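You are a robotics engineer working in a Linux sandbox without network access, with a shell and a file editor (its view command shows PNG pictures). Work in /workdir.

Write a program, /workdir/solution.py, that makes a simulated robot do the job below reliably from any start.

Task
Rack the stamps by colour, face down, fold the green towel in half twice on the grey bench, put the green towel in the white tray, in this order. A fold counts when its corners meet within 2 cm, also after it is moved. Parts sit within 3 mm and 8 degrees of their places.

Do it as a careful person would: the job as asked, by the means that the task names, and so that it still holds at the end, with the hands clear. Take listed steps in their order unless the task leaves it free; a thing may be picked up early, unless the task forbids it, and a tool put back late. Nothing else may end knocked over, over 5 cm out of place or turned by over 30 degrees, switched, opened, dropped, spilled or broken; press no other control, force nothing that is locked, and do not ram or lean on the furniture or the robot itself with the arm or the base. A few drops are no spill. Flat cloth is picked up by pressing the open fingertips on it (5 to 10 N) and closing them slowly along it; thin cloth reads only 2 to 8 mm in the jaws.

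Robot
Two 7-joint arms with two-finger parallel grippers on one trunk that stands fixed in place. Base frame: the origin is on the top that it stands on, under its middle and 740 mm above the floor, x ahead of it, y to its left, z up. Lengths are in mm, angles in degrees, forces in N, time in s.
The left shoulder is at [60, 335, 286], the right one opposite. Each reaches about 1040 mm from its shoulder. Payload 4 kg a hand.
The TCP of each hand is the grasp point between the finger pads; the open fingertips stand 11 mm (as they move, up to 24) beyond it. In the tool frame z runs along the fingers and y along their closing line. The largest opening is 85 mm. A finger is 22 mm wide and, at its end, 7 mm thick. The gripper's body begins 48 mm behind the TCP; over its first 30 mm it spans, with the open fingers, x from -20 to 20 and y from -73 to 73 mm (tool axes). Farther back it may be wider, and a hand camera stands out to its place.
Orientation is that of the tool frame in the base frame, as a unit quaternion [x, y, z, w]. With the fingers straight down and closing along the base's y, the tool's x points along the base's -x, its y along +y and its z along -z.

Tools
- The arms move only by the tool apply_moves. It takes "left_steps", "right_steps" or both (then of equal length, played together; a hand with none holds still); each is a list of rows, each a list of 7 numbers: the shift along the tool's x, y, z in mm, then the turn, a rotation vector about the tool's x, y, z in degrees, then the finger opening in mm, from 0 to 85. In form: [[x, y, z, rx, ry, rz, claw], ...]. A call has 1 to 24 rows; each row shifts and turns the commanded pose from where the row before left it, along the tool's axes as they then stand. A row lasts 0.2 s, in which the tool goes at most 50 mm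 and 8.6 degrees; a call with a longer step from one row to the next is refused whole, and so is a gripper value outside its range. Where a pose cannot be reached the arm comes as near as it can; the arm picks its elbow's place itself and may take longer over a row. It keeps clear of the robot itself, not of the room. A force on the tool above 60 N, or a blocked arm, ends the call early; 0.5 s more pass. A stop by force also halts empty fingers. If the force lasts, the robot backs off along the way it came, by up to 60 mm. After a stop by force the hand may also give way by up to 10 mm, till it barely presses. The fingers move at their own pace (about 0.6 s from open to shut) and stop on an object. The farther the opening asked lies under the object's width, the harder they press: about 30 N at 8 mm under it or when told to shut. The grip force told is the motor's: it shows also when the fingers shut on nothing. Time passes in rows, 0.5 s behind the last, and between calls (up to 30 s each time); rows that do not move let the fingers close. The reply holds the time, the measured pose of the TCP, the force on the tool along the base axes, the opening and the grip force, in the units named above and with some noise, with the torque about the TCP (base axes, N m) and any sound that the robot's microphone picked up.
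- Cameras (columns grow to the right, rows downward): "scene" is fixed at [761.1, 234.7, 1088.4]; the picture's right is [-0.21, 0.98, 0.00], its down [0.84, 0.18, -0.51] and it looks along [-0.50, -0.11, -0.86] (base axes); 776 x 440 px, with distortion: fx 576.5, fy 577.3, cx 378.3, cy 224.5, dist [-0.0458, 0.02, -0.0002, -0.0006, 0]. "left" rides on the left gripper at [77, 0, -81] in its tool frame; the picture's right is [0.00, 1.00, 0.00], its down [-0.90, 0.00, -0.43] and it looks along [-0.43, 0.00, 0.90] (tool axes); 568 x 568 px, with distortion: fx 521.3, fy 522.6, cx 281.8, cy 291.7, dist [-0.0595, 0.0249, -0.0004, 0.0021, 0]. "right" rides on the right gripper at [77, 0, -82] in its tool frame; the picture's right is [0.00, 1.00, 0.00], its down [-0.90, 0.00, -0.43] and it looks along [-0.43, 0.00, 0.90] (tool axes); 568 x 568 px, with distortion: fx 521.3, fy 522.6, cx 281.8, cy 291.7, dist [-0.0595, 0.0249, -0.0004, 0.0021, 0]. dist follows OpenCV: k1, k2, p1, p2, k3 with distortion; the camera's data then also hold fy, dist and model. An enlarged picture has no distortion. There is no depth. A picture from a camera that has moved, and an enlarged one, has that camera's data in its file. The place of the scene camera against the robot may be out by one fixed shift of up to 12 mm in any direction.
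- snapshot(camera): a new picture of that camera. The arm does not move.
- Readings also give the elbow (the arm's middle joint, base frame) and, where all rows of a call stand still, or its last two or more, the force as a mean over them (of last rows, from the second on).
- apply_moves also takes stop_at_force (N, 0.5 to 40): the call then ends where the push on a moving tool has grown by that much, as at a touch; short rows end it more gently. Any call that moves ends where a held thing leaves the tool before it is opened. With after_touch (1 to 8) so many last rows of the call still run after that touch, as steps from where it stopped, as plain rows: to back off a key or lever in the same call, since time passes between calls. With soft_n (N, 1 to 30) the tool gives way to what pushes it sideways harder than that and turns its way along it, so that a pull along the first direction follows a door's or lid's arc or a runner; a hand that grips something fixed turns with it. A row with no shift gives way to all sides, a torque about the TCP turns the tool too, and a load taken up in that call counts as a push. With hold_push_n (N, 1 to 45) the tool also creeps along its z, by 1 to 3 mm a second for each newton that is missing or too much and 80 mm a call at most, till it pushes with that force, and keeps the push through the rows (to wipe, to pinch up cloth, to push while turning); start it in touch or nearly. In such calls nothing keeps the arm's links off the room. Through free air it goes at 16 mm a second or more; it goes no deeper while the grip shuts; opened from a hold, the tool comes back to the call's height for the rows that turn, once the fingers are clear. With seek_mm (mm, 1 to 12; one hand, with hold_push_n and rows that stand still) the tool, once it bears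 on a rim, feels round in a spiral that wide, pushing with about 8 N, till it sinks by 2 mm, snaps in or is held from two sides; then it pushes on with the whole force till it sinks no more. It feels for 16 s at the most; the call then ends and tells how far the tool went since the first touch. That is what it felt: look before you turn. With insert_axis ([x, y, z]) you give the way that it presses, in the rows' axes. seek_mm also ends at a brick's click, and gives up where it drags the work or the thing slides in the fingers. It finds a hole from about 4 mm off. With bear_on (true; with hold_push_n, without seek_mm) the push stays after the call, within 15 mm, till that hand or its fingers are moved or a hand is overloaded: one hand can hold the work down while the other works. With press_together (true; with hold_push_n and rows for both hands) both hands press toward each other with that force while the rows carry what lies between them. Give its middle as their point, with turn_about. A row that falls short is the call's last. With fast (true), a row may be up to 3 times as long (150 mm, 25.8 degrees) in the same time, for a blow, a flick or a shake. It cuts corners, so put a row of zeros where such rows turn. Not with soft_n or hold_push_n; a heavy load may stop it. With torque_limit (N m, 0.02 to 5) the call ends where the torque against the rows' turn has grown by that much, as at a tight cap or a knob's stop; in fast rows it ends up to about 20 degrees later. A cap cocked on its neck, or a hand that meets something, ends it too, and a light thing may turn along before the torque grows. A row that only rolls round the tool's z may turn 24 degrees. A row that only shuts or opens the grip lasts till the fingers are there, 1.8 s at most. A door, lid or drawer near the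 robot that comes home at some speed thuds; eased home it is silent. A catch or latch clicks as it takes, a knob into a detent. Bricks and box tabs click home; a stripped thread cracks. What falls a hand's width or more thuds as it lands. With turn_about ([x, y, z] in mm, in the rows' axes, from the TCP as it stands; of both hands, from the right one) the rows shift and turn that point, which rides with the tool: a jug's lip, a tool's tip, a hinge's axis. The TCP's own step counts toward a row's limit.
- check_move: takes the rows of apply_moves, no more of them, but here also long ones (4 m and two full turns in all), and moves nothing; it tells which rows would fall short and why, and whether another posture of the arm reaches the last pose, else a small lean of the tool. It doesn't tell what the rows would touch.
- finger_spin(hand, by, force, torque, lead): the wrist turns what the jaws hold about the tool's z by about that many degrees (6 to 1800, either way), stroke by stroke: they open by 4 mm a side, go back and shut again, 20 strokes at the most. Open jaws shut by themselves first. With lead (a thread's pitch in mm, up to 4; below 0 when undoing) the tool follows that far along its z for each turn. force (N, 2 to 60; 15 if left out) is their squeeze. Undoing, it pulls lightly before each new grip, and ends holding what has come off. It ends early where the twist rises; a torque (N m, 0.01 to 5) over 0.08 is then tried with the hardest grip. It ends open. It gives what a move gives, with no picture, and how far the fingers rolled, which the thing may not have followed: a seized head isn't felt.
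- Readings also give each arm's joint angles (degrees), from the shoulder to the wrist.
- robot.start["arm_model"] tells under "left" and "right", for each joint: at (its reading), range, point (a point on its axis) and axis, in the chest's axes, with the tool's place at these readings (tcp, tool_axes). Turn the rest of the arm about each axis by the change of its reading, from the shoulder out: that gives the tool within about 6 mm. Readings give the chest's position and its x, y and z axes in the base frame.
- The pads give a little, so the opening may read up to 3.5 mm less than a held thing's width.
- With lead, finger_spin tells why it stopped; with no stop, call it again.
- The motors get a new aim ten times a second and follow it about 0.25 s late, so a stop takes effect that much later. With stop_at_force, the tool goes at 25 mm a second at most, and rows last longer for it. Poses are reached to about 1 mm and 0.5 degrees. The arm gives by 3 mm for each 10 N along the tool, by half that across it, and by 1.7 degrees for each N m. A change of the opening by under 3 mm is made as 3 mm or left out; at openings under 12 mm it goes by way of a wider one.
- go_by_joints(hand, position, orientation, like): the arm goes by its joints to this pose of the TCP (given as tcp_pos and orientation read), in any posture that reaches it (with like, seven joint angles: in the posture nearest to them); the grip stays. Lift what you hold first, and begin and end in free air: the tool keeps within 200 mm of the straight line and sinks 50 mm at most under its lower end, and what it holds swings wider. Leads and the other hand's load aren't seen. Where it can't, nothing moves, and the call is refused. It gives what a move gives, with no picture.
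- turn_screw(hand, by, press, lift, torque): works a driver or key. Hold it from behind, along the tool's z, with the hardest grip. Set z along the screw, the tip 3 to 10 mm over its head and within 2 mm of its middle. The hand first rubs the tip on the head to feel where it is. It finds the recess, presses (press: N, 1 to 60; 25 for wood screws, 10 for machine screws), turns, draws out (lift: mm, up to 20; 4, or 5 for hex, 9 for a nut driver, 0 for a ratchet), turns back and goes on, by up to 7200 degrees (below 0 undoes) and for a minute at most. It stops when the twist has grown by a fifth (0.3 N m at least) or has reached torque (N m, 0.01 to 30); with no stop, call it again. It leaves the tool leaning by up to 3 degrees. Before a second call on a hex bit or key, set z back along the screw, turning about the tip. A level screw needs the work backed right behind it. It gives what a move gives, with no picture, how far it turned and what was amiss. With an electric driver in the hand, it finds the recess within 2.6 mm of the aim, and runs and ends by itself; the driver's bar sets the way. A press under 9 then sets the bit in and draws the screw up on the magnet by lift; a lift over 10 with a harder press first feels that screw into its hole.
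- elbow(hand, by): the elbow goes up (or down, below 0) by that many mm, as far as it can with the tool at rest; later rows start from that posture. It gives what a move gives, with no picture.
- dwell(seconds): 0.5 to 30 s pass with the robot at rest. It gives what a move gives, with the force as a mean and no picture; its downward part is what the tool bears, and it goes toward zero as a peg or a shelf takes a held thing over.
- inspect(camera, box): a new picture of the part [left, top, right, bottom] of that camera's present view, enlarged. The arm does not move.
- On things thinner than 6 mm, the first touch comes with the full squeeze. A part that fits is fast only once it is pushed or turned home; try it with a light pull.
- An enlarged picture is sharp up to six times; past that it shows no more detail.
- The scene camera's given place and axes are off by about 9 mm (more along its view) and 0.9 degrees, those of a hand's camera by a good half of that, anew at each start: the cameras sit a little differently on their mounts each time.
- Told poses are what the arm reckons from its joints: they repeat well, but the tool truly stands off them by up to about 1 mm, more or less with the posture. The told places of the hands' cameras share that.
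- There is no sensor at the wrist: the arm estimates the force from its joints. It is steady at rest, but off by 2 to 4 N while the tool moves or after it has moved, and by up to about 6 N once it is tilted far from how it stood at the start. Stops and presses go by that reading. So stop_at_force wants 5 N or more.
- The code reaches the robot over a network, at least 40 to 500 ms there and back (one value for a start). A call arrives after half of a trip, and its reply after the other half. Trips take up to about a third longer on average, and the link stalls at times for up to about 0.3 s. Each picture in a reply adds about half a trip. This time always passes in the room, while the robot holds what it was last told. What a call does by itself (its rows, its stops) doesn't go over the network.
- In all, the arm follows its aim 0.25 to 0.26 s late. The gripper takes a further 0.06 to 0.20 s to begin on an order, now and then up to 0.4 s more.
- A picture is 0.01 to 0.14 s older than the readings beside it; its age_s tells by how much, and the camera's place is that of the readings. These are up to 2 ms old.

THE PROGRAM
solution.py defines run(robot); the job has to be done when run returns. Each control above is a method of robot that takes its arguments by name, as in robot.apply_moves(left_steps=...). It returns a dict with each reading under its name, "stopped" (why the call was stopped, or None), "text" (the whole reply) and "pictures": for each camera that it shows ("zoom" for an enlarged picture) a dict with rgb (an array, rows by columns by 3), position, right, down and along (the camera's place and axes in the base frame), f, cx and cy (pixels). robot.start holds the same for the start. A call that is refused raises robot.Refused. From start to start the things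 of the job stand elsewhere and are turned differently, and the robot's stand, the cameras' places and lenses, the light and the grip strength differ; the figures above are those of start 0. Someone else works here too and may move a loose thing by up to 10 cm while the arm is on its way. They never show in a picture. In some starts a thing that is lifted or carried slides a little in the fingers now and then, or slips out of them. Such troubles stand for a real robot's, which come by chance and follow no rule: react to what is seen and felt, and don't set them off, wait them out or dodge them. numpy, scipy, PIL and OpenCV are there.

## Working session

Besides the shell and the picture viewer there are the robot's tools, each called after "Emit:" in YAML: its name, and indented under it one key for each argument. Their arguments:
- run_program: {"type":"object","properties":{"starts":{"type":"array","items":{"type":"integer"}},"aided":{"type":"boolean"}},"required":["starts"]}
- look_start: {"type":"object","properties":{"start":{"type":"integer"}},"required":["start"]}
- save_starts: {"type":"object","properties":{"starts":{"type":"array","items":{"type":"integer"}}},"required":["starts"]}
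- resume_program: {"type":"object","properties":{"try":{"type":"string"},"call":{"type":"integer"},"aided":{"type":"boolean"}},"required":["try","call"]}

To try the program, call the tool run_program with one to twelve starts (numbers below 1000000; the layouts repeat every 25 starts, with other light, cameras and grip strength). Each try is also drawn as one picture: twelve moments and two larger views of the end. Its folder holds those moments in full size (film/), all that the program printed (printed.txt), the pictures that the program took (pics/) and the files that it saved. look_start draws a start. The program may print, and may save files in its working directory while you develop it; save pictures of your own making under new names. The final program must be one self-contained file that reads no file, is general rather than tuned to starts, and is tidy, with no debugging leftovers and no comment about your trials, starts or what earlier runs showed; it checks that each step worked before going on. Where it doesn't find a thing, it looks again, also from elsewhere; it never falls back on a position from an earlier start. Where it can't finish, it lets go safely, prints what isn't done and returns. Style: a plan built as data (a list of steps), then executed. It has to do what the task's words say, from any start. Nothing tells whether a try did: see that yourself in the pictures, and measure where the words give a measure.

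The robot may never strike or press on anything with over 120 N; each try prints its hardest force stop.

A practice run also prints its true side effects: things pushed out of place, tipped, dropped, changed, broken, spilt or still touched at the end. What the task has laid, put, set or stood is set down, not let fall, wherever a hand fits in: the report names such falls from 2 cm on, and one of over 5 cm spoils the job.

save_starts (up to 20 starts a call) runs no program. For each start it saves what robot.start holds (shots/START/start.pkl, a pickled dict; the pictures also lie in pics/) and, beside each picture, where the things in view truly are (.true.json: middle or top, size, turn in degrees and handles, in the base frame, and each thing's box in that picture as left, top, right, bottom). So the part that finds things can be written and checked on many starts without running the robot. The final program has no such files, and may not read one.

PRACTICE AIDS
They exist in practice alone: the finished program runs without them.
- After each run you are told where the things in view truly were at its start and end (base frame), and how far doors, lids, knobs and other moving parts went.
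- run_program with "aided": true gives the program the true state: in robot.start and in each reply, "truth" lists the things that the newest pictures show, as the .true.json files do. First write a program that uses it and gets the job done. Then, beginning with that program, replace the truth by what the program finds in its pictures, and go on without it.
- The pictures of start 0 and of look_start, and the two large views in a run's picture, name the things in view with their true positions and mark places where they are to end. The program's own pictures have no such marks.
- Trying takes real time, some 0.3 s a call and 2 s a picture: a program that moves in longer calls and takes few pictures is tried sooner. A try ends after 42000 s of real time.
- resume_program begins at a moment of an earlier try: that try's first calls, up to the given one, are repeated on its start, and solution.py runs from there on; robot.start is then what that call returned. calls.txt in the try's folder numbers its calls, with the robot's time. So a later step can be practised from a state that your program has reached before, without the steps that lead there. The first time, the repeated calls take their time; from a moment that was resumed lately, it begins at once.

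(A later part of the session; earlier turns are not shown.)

View /workdir/view/m0.png

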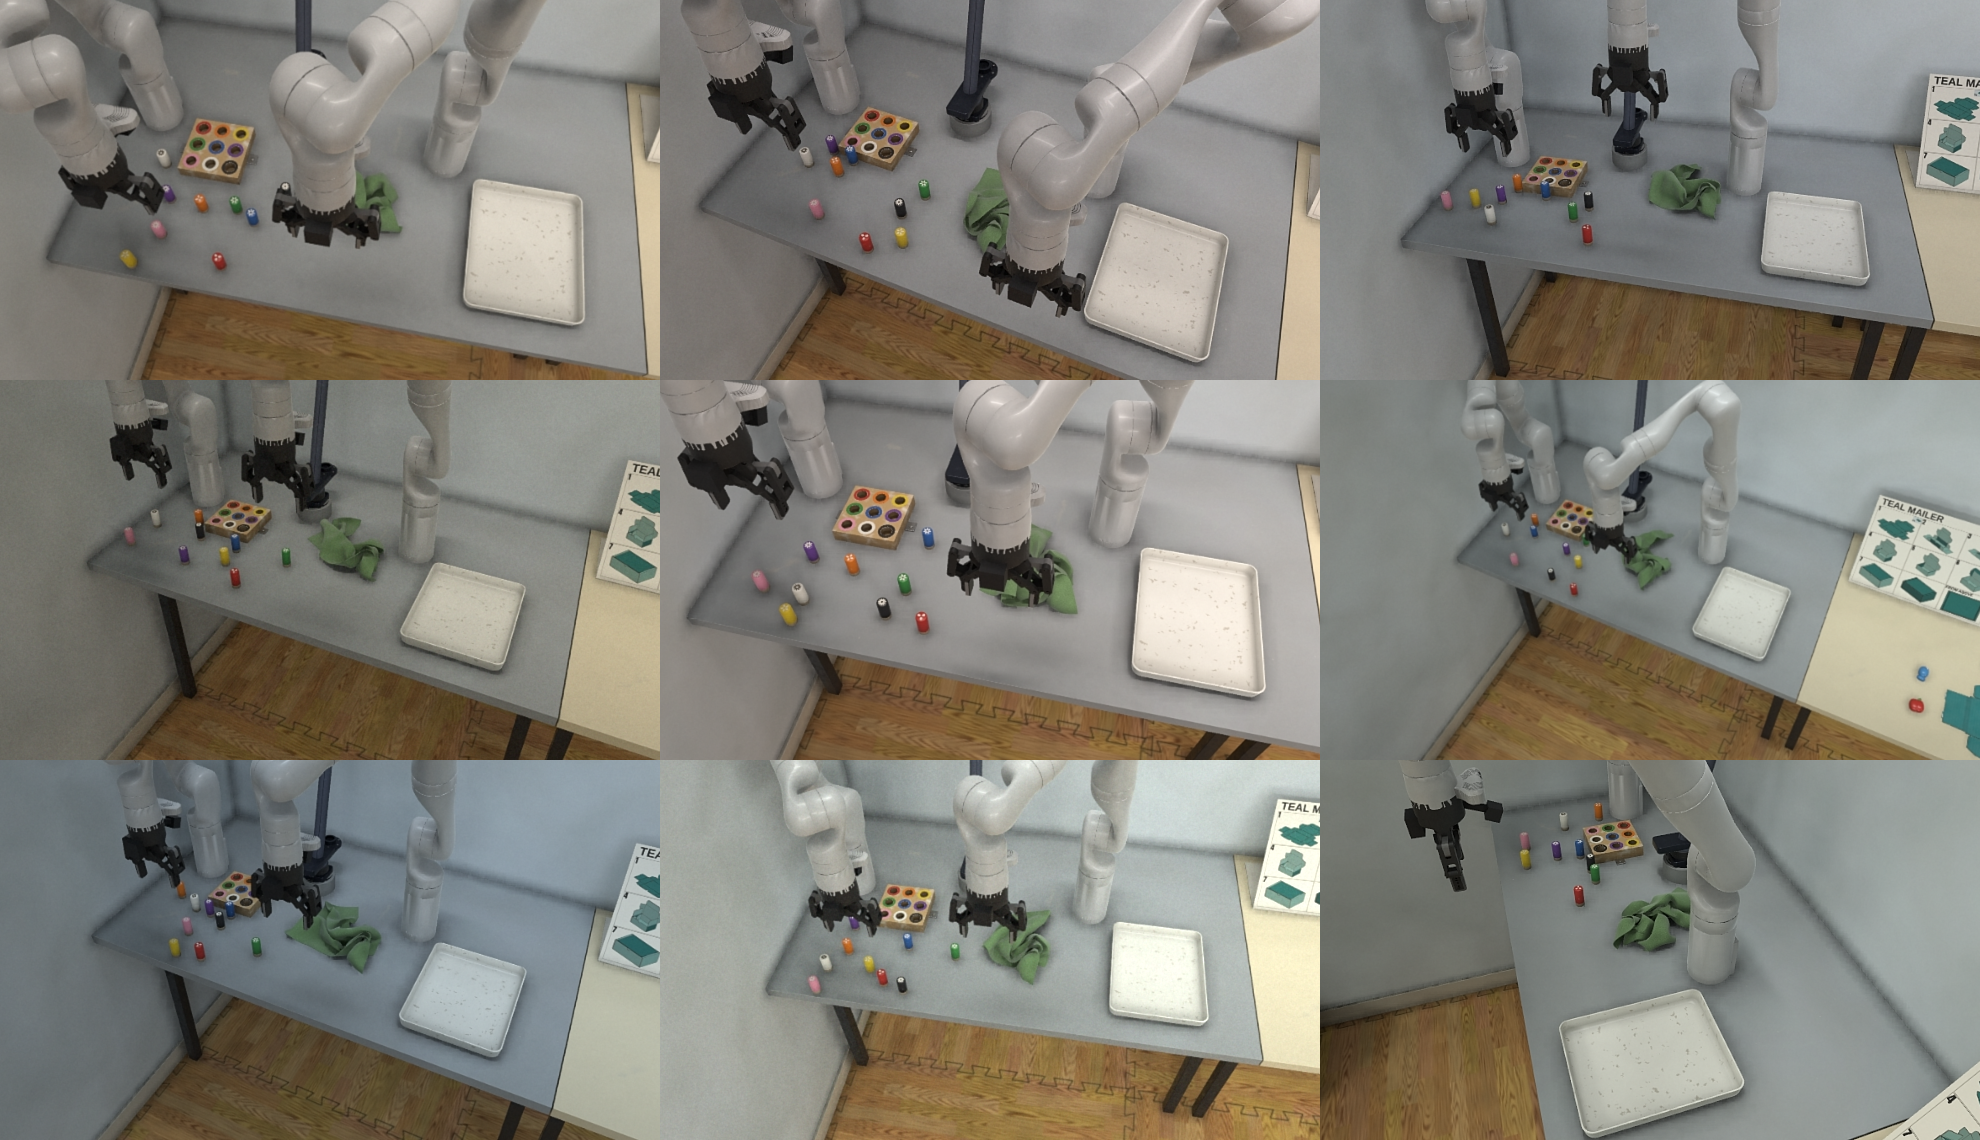

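```bash
cd /workdir; cat > solution.py <<'EOF'
import numpy as np, pickle
from scipy.spatial.transform import Rotation as Rot
DOWN = Rot.from_quat([0,1,0,0])
class A:
    def __init__(s, robot):
        s.r=robot; s.last=robot.start
        s.p={h:np.array(robot.start[h+'_tcp_pos'],float) for h in ('left','right')}
        s.R={h:Rot.from_quat(robot.start[h+'_orientation']) for h in ('left','right')}
        s.g={'left':85,'right':85}
    def go(s,h,p,R,g=None,**kw):
        p=np.array(p,float); g=s.g[h] if g is None else g
        rv=(s.R[h].inv()*R).as_rotvec(degrees=True)
        n=int(max(1,np.ceil(np.linalg.norm(p-s.p[h])/40),np.ceil(np.linalg.norm(rv)/8)))
        rows=[];Rc=s.R[h]
        for i in range(n):
            rows.append([*Rc.inv().apply((p-s.p[h])/n),*(rv/n),g]); Rc=Rc*Rot.from_rotvec(rv/n,degrees=True)
        for i in range(0,n,24):
            s.last=s.r.apply_moves(**{h+'_steps':[[float(v) for v in r] for r in rows[i:i+24]]},**kw)
        s.p[h]=p;s.R[h]=R;s.g[h]=g
        print(h,p,s.last[h+'_tcp_pos'],s.last[h+'_joint angles'],s.last['stopped'],list(s.last.get('pictures',{})))
        return s.last
def ori(yaw,pitch=0):
    return Rot.from_euler('z',yaw,degrees=True)*Rot.from_euler('y',pitch,degrees=True)*DOWN
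def run(robot):
    a=A(robot)
    print(robot.start.get('truth'))
    r=a.go('right',[330,-180,250],ori(0,25)); print(r['text']); print(r.keys())
    r=robot.snapshot(camera='right'); print(r['text']); print(r.keys()); print(r.get('truth'))
    a.go('left',[300,170,300],ori(0,25)); robot.snapshot(camera='left')
    a.go('right',[200,-160,150],ori(0,10)); r=robot.snapshot(camera='right'); print(r.get('truth'))
    a.go('right',[310,-85,100],ori(0,-20)); robot.snapshot(camera='right')
    r=robot.inspect(camera='right',box=[184,150,384,350]); print(r['text'],{k:v for k,v in r['pictures']['zoom'].items() if k!='rgb'},r['pictures']['zoom']['rgb'].shape)
    a.go('left',[350,450,300],ori(0,0))
    a.go('right',[400,-350,350],ori(0,0))
    robot.snapshot(camera='scene')
    robot.inspect(camera='scene',box=[190,170,330,290])
    robot.inspect(camera='scene',box=[320,180,480,310])
EOF
```

```text
(no output)
```

Emit:
run_program:
  starts: [0]
  aided: true

```text
start 0: the program ran to its end; ended at 18 s after 14 calls; force stops 0; side effects: none; picture: runs/004_start0/film.png
truly, at the start (base frame, mm): red clay stamp middle [395.0, -85.0, 25.0], turned 113.0 degrees; orange clay stamp middle [279.0, -160.0, 25.0], turned 35.0 degrees; yellow clay stamp middle [426.0, -265.0, 25.0], turned 19.0 degrees; green clay stamp middle [268.0, -88.0, 25.0], turned 104.0 degrees; blue clay stamp middle [289.0, -46.0, 25.0], turned -169.0 degrees; purple clay stamp middle [271.0, -237.0, 25.0], turned -82.0 degrees; pink clay stamp middle [353.0, -228.0, 25.0], turned -128.0 degrees; white clay stamp middle [188.0, -277.0, 25.0], turned -42.0 degrees; black clay stamp middle [217.0, 8.0, 25.0], turned 40.0 degrees; green towel middle [178.0, 152.0, 19.0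], its own corners [[239.0, 262.0, 1.0], [172.0, 189.0, 1.0], [37.0, 133.0, 14.0], [115.0, 54.0, 1.0]], 22% lying open; grey bench top [100.0, 150.0, 0.0], turned 90.0 degrees; towel tray top [250.0, 510.0, 4.0], turned 90.0 degrees
truly, at the end (base frame, mm): red clay stamp middle [395.0, -85.0, 25.0], turned 113.0 degrees; orange clay stamp middle [279.0, -160.0, 25.0], turned 35.0 degrees; yellow clay stamp middle [426.0, -265.0, 25.0], turned 19.0 degrees; green clay stamp middle [268.0, -88.0, 25.0], turned 104.0 degrees; blue clay stamp middle [289.0, -46.0, 25.0], turned -169.0 degrees; purple clay stamp middle [271.0, -237.0, 25.0], turned -82.0 degrees; pink clay stamp middle [353.0, -228.0, 25.0], turned -128.0 degrees; white clay stamp middle [188.0, -277.0, 25.0], turned -42.0 degrees; black clay stamp middle [217.0, 8.0, 25.0], turned 40.0 degrees; green towel middle [178.0, 152.0, 19.0], its own corners [[239.0, 262.0, 1.0], [172.0, 189.0, 1.0], [37.0, 133.0, 14.0], [115.0, 54.0, 1.0]], 22% lying open; grey bench top [100.0, 150.0, 0.0], turned 90.0 degrees; towel tray top [250.0, 510.0, 4.0], turned 90.0 degrees; white tray middle [250.0, 510.0, 15.0], turned 90.0 degrees
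.5, -51.1, 131.8, 5.4, 45.9, 127.9] None []
[{'name': 'red clay stamp', 'centre': [395.0, -85.0, 25.0], 'size': [22.0, 22.0, 50.0], 'yaw': 113.0, 'tilt': 0, 'foot_top_z': [0.0, 50.0]}, {'name': 'orange clay stamp', 'centre': [279.0, -160.0, 25.0], 'size': [22.0, 22.0, 50.0], 'yaw': 35.0, 'tilt': 0, 'foot_top_z': [0.0, 50.0]}, {'name': 'yellow clay stamp', 'centre': [426.0, -265.0, 25.0], 'size': [22.0, 22.0, 50.0], 'yaw': 19.0, 'tilt': 0, 'foot_top_z': [0.0, 50.0]}, {'name': 'green clay stamp', 'centre': [268.0, -88.0, 25.0], 'size': [22.0, 22.0, 50.0], 'yaw': 104.0, 'tilt': 0, 'foot_top_z': [0.0, 50.0]}, {'name': 'blue clay stamp', 'centre': [289.0, -46.0, 25.0], 'size': [22.0, 22.0, 50.0], 'yaw': -169.0, 'tilt': 0, 'foot_top_z': [0.0, 50.0]}, {'name': 'purple clay stamp', 'centre': [271.0, -237.0, 25.0], 'size': [22.0, 22.0, 50.0], 'yaw': -82.0, 'tilt': 0, 'foot_top_z': [0.0, 50.0]}, {'name': 'pink clay stamp', 'centre': [353.0, -228.0, 25.0], 'size': [22.0, 22.0, 50.0], 'yaw': -128.0, 'tilt': 0, 'foot_top_z': [0.0, 50.0]}, {'name': 'white clay stamp', 'centre': [188.0, -277.0, 25.0], 'size': [22.0, 22.0, 50.0], 'yaw': -42.0, 'tilt': 0, 'foot_top_z': [0.0, 50.0]}, {'name': 'black clay stamp', 'centre': [217.0, 8.0, 25.0], 'size': [22.0, 22.0, 50.0], 'yaw': 40.0, 'tilt': 0, 'foot_top_z': [0.0, 50.0]}, {'name': 'green towel', 'centre': [178.0, 152.0, 19.0], 'corners': [[37.0, 133.0, 14.0], [115.0, 54.0, 1.0], [271.0, 147.0, 32.0], [254.0, 259.0, 2.0]], 'top_z': 55.0, 'own_corners': [[239.0, 262.0, 1.0], [172.0, 189.0, 1.0], [37.0, 133.0, 14.0], [115.0, 54.0, 1.0]], 'lies_open': 0.22}, {'name': 'grey bench', 'top': [100.0, 150.0, 0.0], 'size': [1190.0, 690.0], 'yaw': 90.0}, {'name': 'towel tray', 'top': [250.0, 510.0, 4.0], 'size': [216.0, 266.0], 'yaw': 90.0}]
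right [310. -85. 100.] [309.2, -85.2, 99.7] [59.2, 21.5, -0.2, 134.4, 52.9, 21.6, 71.6] None []
2.82 times; it has an f, cx and cy of its own {'position': array([208.7, -85.8, 151.3]), 'right': array([-0.0041,  1.    ,  0.0015]), 'down': array([0.6993, 0.0017, 0.7148]), 'along': array([ 0.7148,  0.004 , -0.6993]), 'f': 1471.7, 'cx': 278.2, 'cy': 402.4, 'age_s': 0.054} (568, 568, 3)
left [350. 450. 300.] [350.5, 450.6, 300.8] [-91.6, 22.1, -90.8, 104.3, 22.6, 76.9, 175.5] None []
right [ 400. -350.  350.] [398.9, -349.7, 354.4] [-52.8, 7.9, -56.3, 93.0, 7.0, 82.2, 175.6] stopped in row 10 (right hand): the arm was blocked (upper arm on something outside); the commanded pose is now the measured one []
```

```bash
cd /workdir; ls runs/004_start0 runs/004_start0/pics runs/004_start0/film; cut -c1-600 runs/004_start0/printed.txt; cat runs/004_start0/calls.txt | cut -c1-200
```

```text
runs/004_start0:
calls.txt
film
film.png
pics
printed.txt
solution.py

runs/004_start0/film:
00_0s.png
01_0s.png
02_6s.png
03_6s.png
04_6s.png
05_13s.png
06_13s.png
07_17s.png
08_17s.png
09_17s.png
10_18s.png
11_18s.png

runs/004_start0/pics:
000_left.json
000_left.png
000_right.json
000_right.png
000_scene.json
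000_scene.png
002_right.json
002_right.png
004_left.json
004_left.png
007_right.json
007_right.png
009_right.json
009_right.png
010_zoom.json
010_zoom.png
014_scene.json
014_scene.png
015_zoom.json
015_zoom.png
016_zoom.json
016_zoom.png
[{'name': 'red clay stamp', 'centre': [395.0, -85.0, 25.0], 'size': [22.0, 22.0, 50.0], 'yaw': 113.0, 'tilt': 0, 'foot_top_z': [0.0, 50.0]}, {'name': 'orange clay stamp', 'centre': [279.0, -160.0, 25.0], 'size': [22.0, 22.0, 50.0], 'yaw': 35.0, 'tilt': 0, 'foot_top_z': [0.0, 50.0]}, {'name': 'yellow clay stamp', 'centre': [426.0, -265.0, 25.0], 'size': [22.0, 22.0, 50.0], 'yaw': 19.0, 'tilt': 0, 'foot_top_z': [0.0, 50.0]}, {'name': 'green clay stamp', 'centre': [268.0, -88.0, 25.0], 'size': [22.0, 22.0, 50.0], 'yaw': 104.0, 'tilt': 0, 'foot_top_z': [0.0, 50.0]}, {'name': 'blue clay stamp', 'ce
right [ 330. -180.  250.] [329.2, -180.2, 250.3] [-11.2, 27.9, -46.4, 96.3, 5.6, 84.7, 143.1] None []
t: 1.5
left_tcp_pos: [435.1, 149.2, 347.6]
left_orientation: [-0.001, 1.0, 0.0, 0.0]
left_wrist_force: [0.0, 0.1, -0.1]
left_torque: [-0.02, 0.03, 0.0]
left_grip_width: 85.3
left_finger_force: 0.0
left_joint angles: [0.0, 17.7, -35.9, 81.4, 10.4, 84.2, 144.3]
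left_elbow: [185.0, 337.0, 688.1]
right_tcp_pos: [329.2, -180.2, 250.3]
right_orientation: [0.0, 0.977, 0.002, -0.215]
right_wrist_force: [-1.5, 2.3, -0.9]
right_torque: [-0.07, -0.31, 0.06]
right_grip_width: 85.3
right_finger_force: 0.1
right_joint angles: [-11.2, 27.9, -46.4, 96.3, 5.6, 84.7, 143.1]
right_elbow: [247.1, -374.9, 660.1]
right joints allow a turn about the tool's z of: [350.0, -90.0]
chest position: [-0.0, -0.1, 285.9]
chest axes: [[1.0, 0.0, 0.0], [0.0, 1.0, 0.0], [0.0, 0.0, 1.0]]
dict_keys(['stopped', 'text', 't', 'left_tcp_pos', 'left_orientation', 'left_wrist_force', 'left_torque', 'left_grip_width', 'left_finger_force', 'left_joint angles', 'left_elbow', 'right_tcp_pos', 'right_orientation', 'right_wrist_force', 'right_torque', 'right_grip_width', 'right_finger_force', 'right_joint angles', 'right_elbow', "right joints allow a turn about the tool's z of", 'chest position', 'chest axes', 'truth', 'pictures'])
taken
dict_keys(['stopped', 'text', 'taken', 'truth', 'pictures'])
[{'name': 'red clay stamp', 'centre': [395.0, -85.0, 25.0], 'size': [22.0, 22.0, 50.0], 'yaw': 113.0, 'tilt': 0, 'foot_top_z': [0.0, 50.0]}, {'name': 'orange clay stamp', 'centre': [279.0, -160.0, 25.0], 'size': [22.0, 22.0, 50.0], 'yaw': 35.0, 'tilt': 0, 'foot_top_z': [0.0, 50.0]}, {'name': 'yellow clay stamp', 'centre': [426.0, -265.0, 25.0], 'size': [22.0, 22.0, 50.0], 'yaw': 19.0, 'tilt': 0, 'foot_top_z': [0.0, 50.0]}, {'name': 'green clay stamp', 'centre': [268.0, -88.0, 25.0], 'size': [22.0, 22.0, 50.0], 'yaw': 104.0, 'tilt': 0, 'foot_top_z': [0.0, 50.0]}, {'name': 'blue clay stamp', 'ce
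left [300. 170. 300.] [299.7, 170.2, 300.4] [-4.9, 18.9, -37.8, 94.8, -2.0, 91.0, 146.8] None []
right [ 200. -160.  150.] [199.6, -160.8, 151.1] [-2.7, 14.5, -51.1, 131.8, 5.4, 45.9, 127.9] None []
[{'name': 'red clay stamp', 'centre': [395.0, -85.0, 25.0], 'size': [22.0, 22.0, 50.0], 'yaw': 113.0, 'tilt': 0, 'foot_top_z': [0.0, 50.0]}, {'name': 'orange clay stamp', 'centre': [279.0, -160.0, 25.0], 'size': [22.0, 22.0, 50.0], 'yaw': 35.0, 'tilt': 0, 'foot_top_z': [0.0, 50.0]}, {'name': 'yellow clay stamp', 'centre': [426.0, -265.0, 25.0], 'size': [22.0, 22.0, 50.0], 'yaw': 19.0, 'tilt': 0, 'foot_top_z': [0.0, 50.0]}, {'name': 'green clay stamp', 'centre': [268.0, -88.0, 25.0], 'size': [22.0, 22.0, 50.0], 'yaw': 104.0, 'tilt': 0, 'foot_top_z': [0.0, 50.0]}, {'name': 'blue clay stamp', 'ce
right [310. -85. 100.] [309.2, -85.2, 99.7] [59.2, 21.5, -0.2, 134.4, 52.9, 21.6, 71.6] None []
2.82 times; it has an f, cx and cy of its own {'position': array([208.7, -85.8, 151.3]), 'right': array([-0.0041,  1.    ,  0.0015]), 'down': array([0.6993, 0.0017, 0.7148]), 'along': array([ 0.7148,  0.004 , -0.6993]), 'f': 1471.7, 'cx': 278.2, 'cy': 402.4, 'age_s': 0.054} (568, 568, 3)
left [350. 450. 300.] [350.5, 450.6, 300.8] [-91.6, 22.1, -90.8, 104.3, 22.6, 76.9, 175.5] None []
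right [ 400. -350.  350.] [398.9, -349.7, 354.4] [-52.8, 7.9, -56.3, 93.0, 7.0, 82.2, 175.6] stopped in row 10 (right hand): the arm was blocked (upper arm on something outside); the commanded pose is now the measured one []
1 1.5 s apply_moves
2 1.9 s snapshot
3 3.6 s apply_moves
4 3.9 s snapshot
5 6.1 s apply_moves
6 6.4 s snapshot
7 8.7 s apply_moves
8 9.1 s snapshot
9 9.5 s inspect
10 13.0 s apply_moves
11 16.8 s apply_moves
12 17.1 s snapshot
13 17.6 s inspect
14 18.1 s inspect
```

View /workdir/runs/004_start0/film.png

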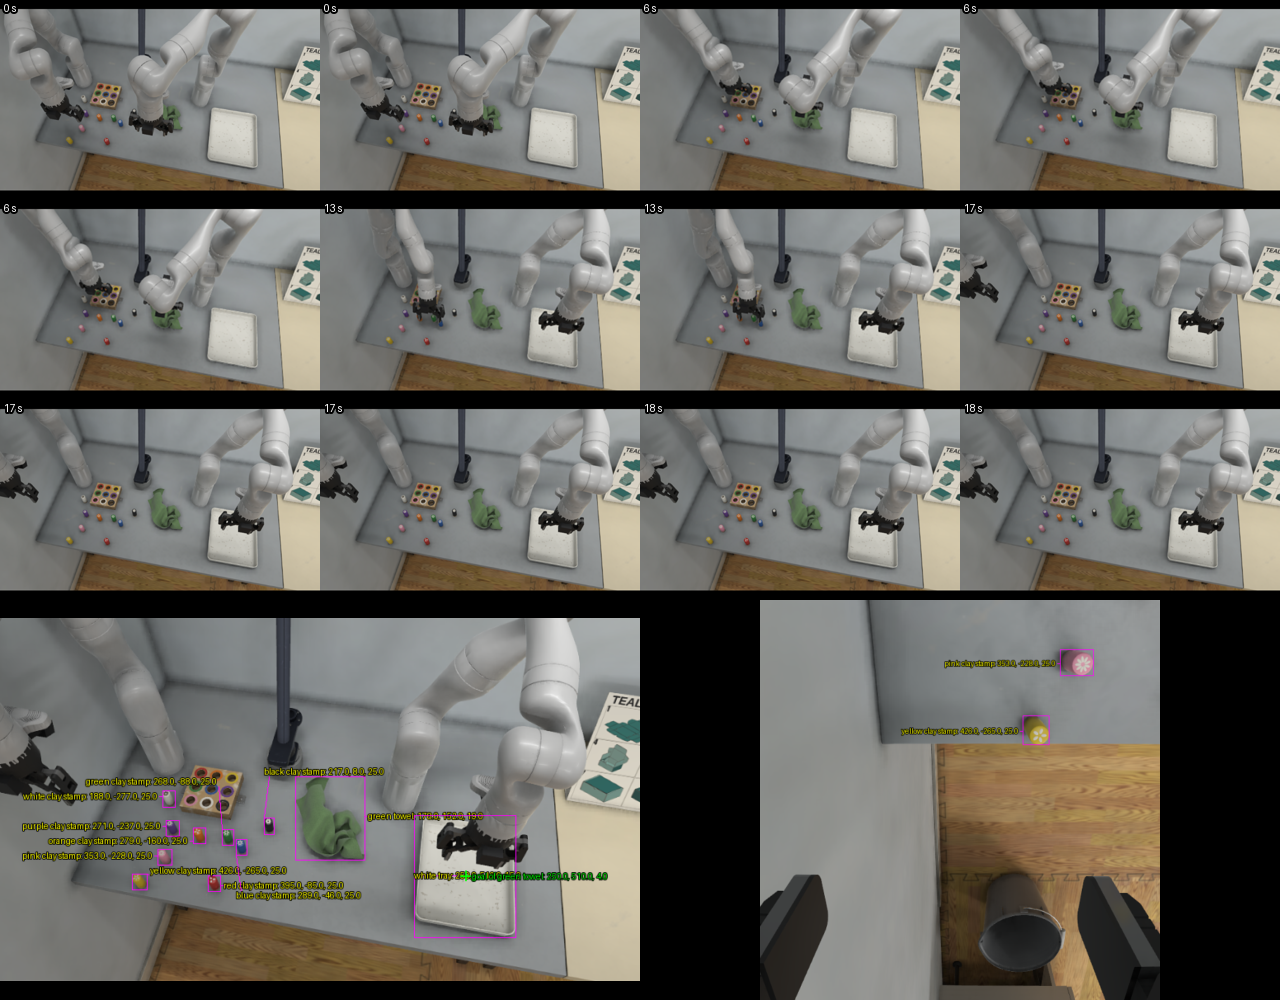

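```bash
cd /workdir; cat > mont.py <<'EOF'
import sys
from PIL import Image, ImageDraw
out=sys.argv[1]; cols=int(sys.argv[2]); sz=int(sys.argv[3]); fs=sys.argv[4:]
ims=[Image.open(f).convert('RGB') for f in fs]
ims=[i.resize((sz,int(i.height*sz/i.width))) for i in ims]
h=max(i.height for i in ims)
M=Image.new('RGB',(cols*sz,h*((len(ims)+cols-1)//cols)))
for k,i in enumerate(ims):
    ImageDraw.Draw(i).text((3,3),fs[k].split('/')[-1][:-4],fill=(255,255,0))
    M.paste(i,((k%cols)*sz,(k//cols)*h))
M.save(out)
EOF
P=runs/004_start0/pics; python3 mont.py view/a.png 3 568 $P/002_right.png $P/004_left.png $P/007_right.png $P/009_right.png $P/010_zoom.png $P/015_zoom.png
```

```text
(no output)
```

View /workdir/view/a.png

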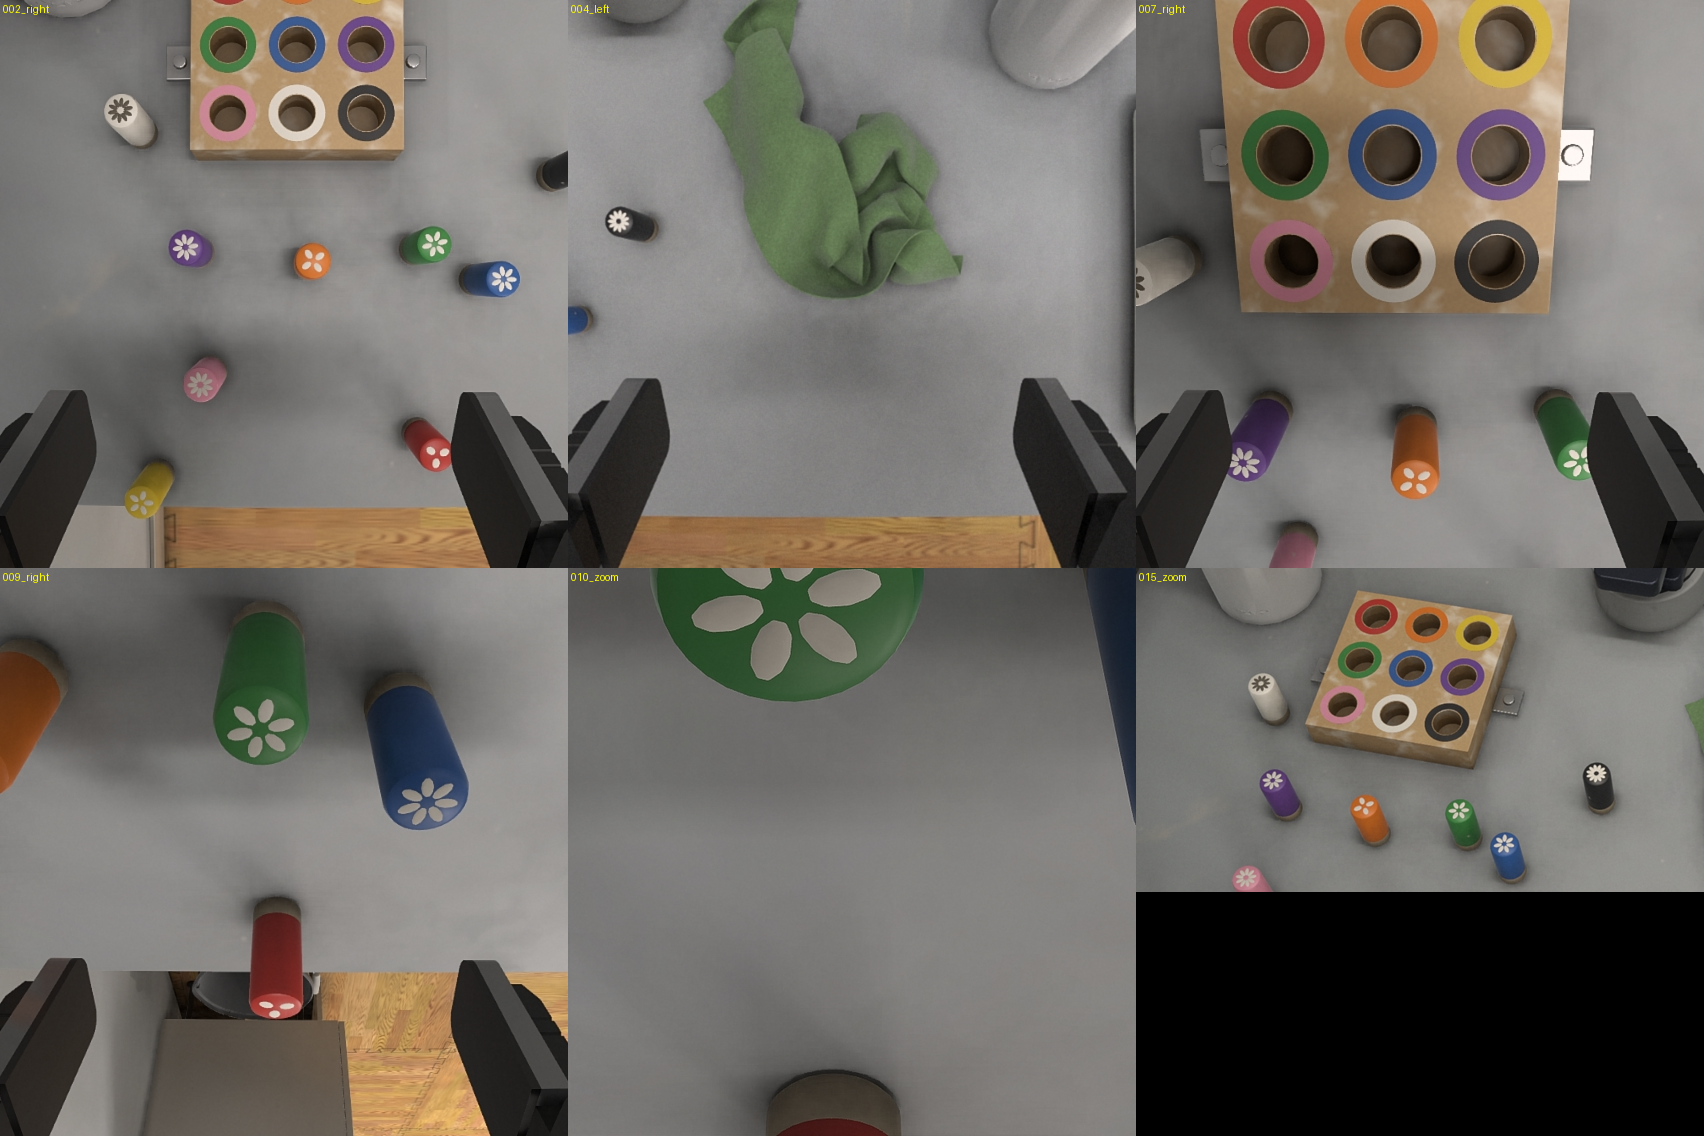

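```bash
cd /workdir; cat > kin.py <<'EOF'
import numpy as np, pickle
from scipy.spatial.transform import Rotation as Rot
def fk(model,q):
    R=np.eye(3);t=np.zeros(3);pts=[]
    for p,a,q0,qq in zip(model['point'],model['axis'],model['at'],q):
        p=np.array(p);pts.append(R@p+t)
        r=Rot.from_rotvec(np.array(a)*np.radians(qq-q0)).as_matrix()
        t=t+R@(p-r@p);R=R@r
    off=np.array([0,0,285.9])
    return R@np.array(model['tcp'])+t+off, R@np.array(model['tool_axes']).T, np.array(pts)+off
if __name__=='__main__':
    np.set_printoptions(precision=1,suppress=True,linewidth=200)
    for s in range(25):
        d=pickle.load(open(f'shots/{s}/start.pkl','rb'))
        c=d['pictures']['scene']
        print(s,d['left_tcp_pos'],np.array(d['left_joint angles']).round(),d['right_tcp_pos'],np.array(d['right_joint angles']).round(),d['right_elbow'][1],c['position'].round(),c['f'],d['pictures']['left']['f'])
    m=d['arm_model']['right']
    for q in ([-52.8, 7.9, -56.3, 93.0, 7.0, 82.2, 175.6],[10,0,0,60,0,30,90],[20,0,0,70,0,110,90]):
        p,R,pts=fk(m,q);print(p,R.round(2).tolist(),pts[3],pts[5])
EOF
python3 kin.py
```

```text
0 [435.1, 149.2, 347.6] [  0.  18. -36.  81.  10.  84. 144.] [423.8, -178.6, 304.3] [-12.  18. -46.  92.  13.  76. 144.] -363.0 [ 761.  235. 1088.] 576.5 521.3
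1 [494.0, 321.8, 251.1] [-39.  34. -66.  91.  32.  76. 149.] [439.5, -137.3, 348.5] [  4.  18. -32.  80.  10.  84. 144.] -326.1 [ 842.  411. 1002.] 560.8 521.3
2 [360.2, 108.9, 353.3] [ 18.  10. -21.  88.   4.  83. 140.] [418.0, -191.6, 267.0] [-15.  19. -47.  98.  14.  69. 144.] -371.0 [1349.  381.  905.] 576.5 521.3
3 [435.4, 147.4, 331.9] [ -0.  18. -36.  84.  11.  82. 144.] [404.1, -219.0, 279.7] [-15.  13. -39. 100.   8.  70. 153.] -358.9 [1256.  631.  930.] 576.5 521.3
4 [427.5, 170.0, 254.8] [ -8.  21. -43.  97.  15.  68. 141.] [414.2, -199.1, 340.0] [-17.  14. -48.  89.  11.  82. 149.] -367.0 [892. 268. 963.] 568.6 521.3
5 [428.8, 167.7, 311.6] [ -2.  16. -34.  89.   9.  77. 147.] [425.6, -175.1, 322.8] [-12.  17. -46.  88.  13.  79. 144.] -360.9 [1275.  711. 1514.] 576.5 521.3
6 [431.6, 158.0, 263.8] [ -3.  20. -38.  95.  13.  70. 142.] [424.3, -177.1, 254.9] [-11.  21. -46.  98.  16.  68. 141.] -366.0 [1195.  636. 1014.] 576.5 521.3
7 [443.2, 123.1, 316.3] [  9.  20. -28.  83.   9.  79. 143.] [423.1, -179.2, 252.8] [-12.  21. -46.  98.  16.  68. 141.] -367.1 [1145.  267. 1191.] 576.5 521.3
8 [500.5, 211.2, 276.0] [-16.  30. -50.  84.  23.  77. 145.] [435.0, -149.3, 349.0] [ -3.  18. -40.  81.  12.  85. 143.] -342.9 [ 398. 1021.  840.] 531.2 521.3
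9 [504.9, 371.4, 327.3] [  29.   24.   54.   81.  -19.   85. -156.] [449.4, -97.3, 264.1] [ 11.  25. -30.  86.  13.  72. 138.] -304.1 [1038.  449.  774.] 552.8 521.3
10 [483.5, 248.0, 272.0] [-18.  24. -42.  89.  16.  73. 154.] [429.8, -164.1, 283.5] [ -8.  20. -43.  93.  14.  73. 142.] -355.1 [1235.  708. 1554.] 576.5 521.3
11 [497.9, 218.6, 293.6] [-18.  29. -52.  82.  23.  80. 145.] [430.6, -160.3, 349.5] [ -7.  18. -44.  82.  12.  85. 143.] -353.1 [1103.  382.  714.] 559.5 521.3
12 [419.4, 188.2, 309.1] [ -4.  14. -32.  93.   8.  76. 151.] [408.5, -211.0, 290.5] [-18.  14. -46.  98.  11.  72. 150.] -367.0 [870. 586. 855.] 536.5 521.3
13 [428.3, 167.3, 312.7] [-13.  20. -51.  89.  16.  79. 140.] [478.1, -257.1, 268.9] [ -7.  20. -24.  92.   8.  71. 162.] -354.2 [1062.   76.  732.] 568.9 521.3
14 [425.7, 173.6, 269.4] [-10.  20. -44.  96.  15.  70. 142.] [447.5, -105.9, 326.2] [ 12.  21. -26.  79.   9.  82. 142.] -304.1 [961. -21. 869.] 576.5 521.3
15 [431.5, 159.6, 302.4] [ -3.  18. -37.  90.  11.  76. 144.] [435.9, -145.9, 319.3] [ -3.  20. -42.  85.  13.  80. 141.] -344.9 [918. 490. 856.] 539.1 521.3
16 [425.3, 174.4, 248.3] [ -5.  20. -37.  99.  13.  66. 144.] [422.9, -180.3, 342.3] [-12.  16. -46.  86.  12.  82. 146.] -360.9 [1234.  661. 1580.] 576.5 521.3
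17 [427.6, 169.0, 272.1] [ -8.  20. -42.  95.  14.  71. 142.] [422.2, -182.4, 257.9] [-12.  20. -46.  98.  16.  68. 142.] -366.9 [1202.  730.  943.] 576.5 521.3
18 [433.8, 152.0, 270.8] [ -6.  22. -44.  93.  16.  72. 139.] [402.7, -221.7, 281.3] [-20.  13. -46. 100.  10.  70. 152.] -368.2 [387. 971. 919.] 522.1 521.3
19 [500.3, 306.1, 274.9] [-37.  35. -68.  87.  33.  80. 147.] [436.9, -143.1, 315.1] [ -3.  20. -42.  86.  14.  79. 140.] -345.0 [1597.   37. 1345.] 576.5 521.3
20 [431.9, 158.2, 342.6] [ -2.  17. -36.  83.  10.  83. 145.] [394.2, -236.6, 342.0] [-26.   9. -48.  94.   7.  80. 157.] -362.8 [1307.  352.  980.] 576.5 521.3
21 [422.8, 180.0, 339.3] [ -2.  14. -31.  87.   7.  81. 150.] [429.4, -163.8, 303.7] [ -8.  19. -44.  90.  14.  77. 142.] -357.1 [868. 312. 981.] 563.2 521.3
22 [417.4, 193.0, 330.9] [-11.  14. -40.  90.   9.  80. 150.] [443.0, -123.6, 313.6] [  2.  22. -38.  83.  14.  80. 139.] -331.0 [921. 499. 872.] 545.5 521.3
23 [443.9, 118.7, 249.4] [  7.  24. -31.  91.  13.  69. 139.] [394.2, -236.4, 322.7] [-21.   9. -42.  97.   6.  77. 158.] -357.0 [ 840.  240. 1002.] 571.4 521.3
24 [438.4, 138.4, 291.8] [ -2.  22. -41.  88.  15.  76. 139.] [435.0, -149.3, 344.9] [ -3.  19. -41.  82.  12.  84. 143.] -344.0 [1056.  253.  752.] 558.2 521.3
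[ 398.4 -349.8  354.5] [[-1.0, 0.0, 0.01], [0.0, 1.0, -0.01], [-0.01, -0.01, -1.0]] [  85.2 -376.9  703.4] [ 395.9 -348.   663.9]
[ 632.7 -227.7  863.8] [[-0.17, 0.0, 0.98], [0.98, -0.0, 0.17], [0.0, 1.0, -0.0]] [  60.9 -335.3  706.7] [ 327.9 -281.6  863.9]
[ 337.  -227.7  504.8] [[-0.34, 0.94, 0.0], [0.94, 0.34, -0.0], [-0.0, -0.0, -1.0]] [  61.8 -335.1  706.7] [ 337.2 -227.8  814.3]
```

```bash
cd /workdir; cat > explib.py <<'EOF'
import numpy as np, pickle, time
from scipy.spatial.transform import Rotation as Rot
np.set_printoptions(precision=1,suppress=True,linewidth=200)
DOWN = Rot.from_quat([0,1,0,0])
def fk(model,q):
    R=np.eye(3);t=np.zeros(3);pts=[]
    for p,a,q0,qq in zip(model['point'],model['axis'],model['at'],q):
        p=np.array(p);pts.append(R@p+t)
        r=Rot.from_rotvec(np.array(a)*np.radians(qq-q0)).as_matrix()
        t=t+R@(p-r@p);R=R@r
    off=np.array([0,0,285.9])
    return R@np.array(model['tcp'])+t+off, Rot.from_matrix(R@np.array(model['tool_axes']).T), np.array(pts)+off
class A:
    def __init__(s, robot):
        s.r=robot; s.last=robot.start
        if 'left_tcp_pos' not in s.last: s.last=robot.dwell(seconds=0.5)
        s.g={h:(0 if s.last[h+'_finger_force']>5 else min(85,s.last[h+'_grip_width'])) for h in ('left','right')}; s.shots=[]
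    def p(s,h): return np.array(s.last[h+'_tcp_pos'],float)
    def R(s,h): return Rot.from_quat(s.last[h+'_orientation'])
    def log(s,h,tag=''):
        l=s.last; print(tag,h,l['t'],l[h+'_tcp_pos'],'q',np.round(l[h+'_joint angles']),'F',l[h+'_wrist_force'],'w',l[h+'_grip_width'],l[h+'_finger_force'],'ey',l[h+'_elbow'][1],l['stopped'] or '')
    def go(s,h,p=None,R=None,g=None,**kw): return s.go2({h:(p,R,g)},**kw)
    def go2(s,tg,step=40,nmin=1,**kw):
        T={};n=nmin
        for h,(p,R,g) in tg.items():
            d=np.zeros(3) if p is None else np.array(p,float)-s.p(h)
            rv=np.zeros(3) if R is None else (s.R(h).inv()*R).as_rotvec(degrees=True)
            T[h]=(d,rv,s.g[h],s.g[h] if g is None else g)
            n=int(max(n,np.ceil(np.linalg.norm(d)/step),np.ceil(np.linalg.norm(rv)/8)))
        rows={}
        for h,(d,rv,g0,g) in T.items():
            Rc=s.R(h);rows[h]=[]
            for i in range(n):
                rows[h].append([float(v) for v in [*Rc.inv().apply(d/n),*(rv/n),g0+(g-g0)*(i+1)/n]]); Rc=Rc*Rot.from_rotvec(rv/n,degrees=True)
            s.g[h]=g
        for i in range(0,n,24):
            s.last=s.r.apply_moves(**{h+'_steps':rows[h][i:i+24] for h in rows},**kw)
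            if s.last['stopped']: break
        for h in tg: s.log(h)
        return s.last
    def joints(s,h,q,model):
        p,R,_=fk(model[h],q); return s.jump(h,p,R,q)
    def jump(s,h,p,R,q):
        s.last=s.r.go_by_joints(hand=h,position=[float(v) for v in p],orientation=[float(v) for v in R.as_quat()],like=[float(v) for v in q]); s.log(h,'J')
    def snap(s,c,tag=''):
        r=s.r.snapshot(camera=c); s.shots.append(dict(cam=c,tag=tag,pic=r['pictures'][c],truth=r.get('truth'),last={k:v for k,v in s.last.items() if k not in('pictures','text','truth')})); return r
    def zoom(s,c,box,tag=''):
        r=s.r.inspect(camera=c,box=[int(b) for b in box]); s.shots.append(dict(cam=c,tag=tag,pic=r['pictures']['zoom'],truth=r.get('truth'),last={k:v for k,v in s.last.items() if k not in('pictures','text','truth')})); return r
    def zoomat(s,c,pic,P,half,tag=''):
        d=np.array(P)-pic['position'];z=d@pic['along'];u=pic['cx']+pic['f']*(d@pic['right'])/z;v=pic['cy']+pic['f']*(d@pic['down'])/z;r=pic['f']*half/z
        H,W=pic['rgb'].shape[:2]
        return s.zoom(c,[max(0,u-r),max(0,v-r),min(W,u+r),min(H,v+r)],tag)
    def save(s): pickle.dump(s.shots,open('shots.pkl','wb'))
def ori(yaw,pitch=0):
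    return Rot.from_euler('z',yaw,degrees=True)*Rot.from_euler('y',pitch,degrees=True)*DOWN
def lookat(P,dist,yaw,pitch):
    R=ori(yaw,pitch); c=np.array(P)-dist*R.apply([-0.431,0,0.902]); return c-R.apply([77,0,-81]),R
def thing(tr,name): return next((t for t in tr if t['name'].startswith(name)),None)
EOF
cat > exp.py <<'EOF'
def run(robot):
    a=A(robot); M=robot.start['arm_model']; sc=robot.start['pictures']['scene']
    a.joints('right',[15,5,0,65,0,60,90],M)
    a.snap('right','room')
    a.jump('left',[350,100,330],ori(90,0),[39,10,0,90,0,80,50])
    a.zoomat('scene',sc,[350,100,420],150,'hand')
    for P in ([280,0,0],[280,-250,0]):
        a.go('left',*lookat(P,450,90,25.5)); a.snap('left','survey')
    for yaw,pitch,d in ((90,25.5,260),(45,25.5,200),(135,15,220),(180,0,250),(225,-10,220),(10,40,240)):
        a.go('left',*lookat([160,-165,28],d,yaw,pitch)); a.snap('left','rack')
    a.go('left',[350,100,330],ori(180,0),30); a.snap('left','g30')
    a.zoomat('scene',sc,[350,100,420],150,'hand')
    r=robot.check_move(left_steps=[[0,0,100,0,0,0,30],[900,0,0,0,0,0,30]]); print(r)
    a.snap('scene')
    a.save()
EOF
cat explib.py exp.py > solution.py
```

```text
(no output)
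```

Emit:
run_program:
  starts: [13]
  aided: true

```text
start 13: the program ran to its end; ended at 34 s after 25 calls; force stops 0; side effects: none; picture: runs/005_start13/film.png
truly, at the start (base frame, mm): red clay stamp middle [337.0, -38.0, 25.0], turned -29.0 degrees; orange clay stamp middle [75.0, -256.0, 25.0], turned -54.0 degrees; yellow clay stamp middle [268.0, -307.0, 25.0], turned 21.0 degrees; green clay stamp middle [229.0, -112.0, 25.0], turned -45.0 degrees; blue clay stamp middle [226.0, -226.0, 25.0], turned 64.0 degrees; purple clay stamp middle [323.0, -157.0, 25.0], turned 66.0 degrees; pink clay stamp middle [367.0, -250.0, 25.0], turned 57.0 degrees; white clay stamp middle [240.0, -163.0, 25.0], turned 125.0 degrees; black clay stamp middle [240.0, 18.0, 25.0], turned -5.0 degrees; green towel middle [179.0, 123.0, 20.0], its own corners [[291.0, 185.0, 1.0], [193.0, 156.0, 1.0], [12.0, 123.0, 1.0], [120.0, 16.0, 1.0]], 27% lying open; grey bench top [100.0, 150.0, 0.0], turned 90.0 degrees; towel tray top [250.0, 510.0, 4.0], turned 90.0 degrees
truly, at the end (base frame, mm): red clay stamp middle [337.0, -38.0, 25.0], turned -29.0 degrees; orange clay stamp middle [75.0, -256.0, 25.0], turned -54.0 degrees; yellow clay stamp middle [268.0, -307.0, 25.0], turned 21.0 degrees; green clay stamp middle [229.0, -112.0, 25.0], turned -45.0 degrees; blue clay stamp middle [226.0, -226.0, 25.0], turned 64.0 degrees; purple clay stamp middle [323.0, -157.0, 25.0], turned 66.0 degrees; pink clay stamp middle [367.0, -250.0, 25.0], turned 57.0 degrees; white clay stamp middle [240.0, -163.0, 25.0], turned 125.0 degrees; black clay stamp middle [240.0, 18.0, 25.0], turned -5.0 degrees; green towel middle [179.0, 123.0, 20.0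], its own corners [[291.0, 185.0, 1.0], [193.0, 156.0, 1.0], [12.0, 123.0, 1.0], [120.0, 16.0, 1.0]], 27% lying open; grey bench top [100.0, 150.0, 0.0], turned 90.0 degrees; towel tray top [250.0, 510.0, 4.0], turned 90.0 degrees
 0.0 ey 80.1 
 left 24.7 [187.0, -138.7, 140.5] q [ 93.  35.  36.  99. -36.  55. -85.] F [0.8, -0.1, 0.3] w 85.2 0.0 ey 88.0 
 left 28.9 [216.8, -147.9, 146.8] q [  87.   68.   77.   74.  -74.  117. -175.] F [-0.8, 1.0, 2.0] w 85.2 0.1 ey -60.8 
 left 33.6 [350.0, 99.9, 329.4] q [ 74.  10.  43.  94.  -7.  79. -30.] F [1.5, 0.1, -0.3] w 30.0 0.0 ey 260.8 
{'stopped': None, 'text': 'left hand would fall short: row 2 (row 2: joint 4 at its end (1 is at the shoulder); short by 538.0 mm and 0.0 degrees; no clear posture reaches the last pose from here)', 'left hand would fall short': 'row 2 (row 2: joint 4 at its end (1 is at the shoulder); short by 538.0 mm and 0.0 degrees; no clear posture reaches the last pose from here)', 'truth': [{'name': 'red clay stamp', 'centre': [337.0, -38.0, 25.0], 'size': [22.0, 22.0, 50.0], 'yaw': -29.0, 'tilt': 0, 'foot_top_z': [0.0, 50.0]}, {'name': 'orange clay stamp', 'centre': [75.0, -256.0, 25.0], 'size': [22.0, 22.0, 50.0], 'yaw': -54.0, 'tilt': 0, 'foot_top_z': [0.0, 50.0]}, {'name': 'yellow clay stamp', 'centre': [268.0, -307.0, 25.0], 'size': [22.0, 22.0, 50.0], 'yaw': 21.0, 'tilt': 0, 'foot_top_z': [0.0, 50.0]}, {'name': 'green clay stamp', 'centre': [229.0, -112.0, 25.0], 'size': [22.0, 22.0, 50.0], 'yaw': -45.0, 'tilt': 0, 'foot_top_z': [0.0, 50.0]}, {'name': 'blue clay stamp', 'centre': [226.0, -226.0, 25.0], 'size': [22.0, 22.0, 50.0], 'yaw': 64.0, 'tilt': 0, 'foot_top_z': [0.0, 50.0]}, {'name': 'purple clay stamp', 'centre': [323.0, -157.0, 25.0], 'size': [22.0, 22.0, 50.0], 'yaw': 66.0, 'tilt': 0, 'foot_top_z':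 [0.0, 50.0]}, {'name': 'pink clay stamp', 'centre': [367.0, -250.0, 25.0], 'size': [22.0, 22.0, 50.0], 'yaw': 57.0, 'tilt': 0, 'foot_top_z': [0.0, 50.0]}, {'name': 'white clay stamp', 'centre': [240.0, -163.0, 25.0], 'size': [22.0, 22.0, 50.0], 'yaw': 125.0, 'tilt': 0, 'foot_top_z': [0.0, 50.0]}, {'name': 'black clay stamp', 'centre': [240.0, 18.0, 25.0], 'size': [22.0, 22.0, 50.0], 'yaw': -5.0, 'tilt': 0, 'foot_top_z': [0.0, 50.0]}, {'name': 'green towel', 'centre': [179.0, 123.0, 20.0], 'corners': [[12.0, 123.0, 1.0], [120.0, 16.0, 1.0], [296.0, 171.0, 1.0], [192.0, 216.0, 22.0]], 'top_z': 63.0, 'own_corners': [[291.0, 185.0, 1.0], [193.0, 156.0, 1.0], [12.0, 123.0, 1.0], [120.0, 16.0, 1.0]], 'lies_open': 0.27}, {'name': 'grey bench', 'top': [100.0, 150.0, 0.0], 'size': [1190.0, 690.0], 'yaw': 90.0}, {'name': 'towel tray', 'top': [250.0, 510.0, 4.0], 'size': [216.0, 266.0], 'yaw': 90.0}], 'pictures': {}}
```

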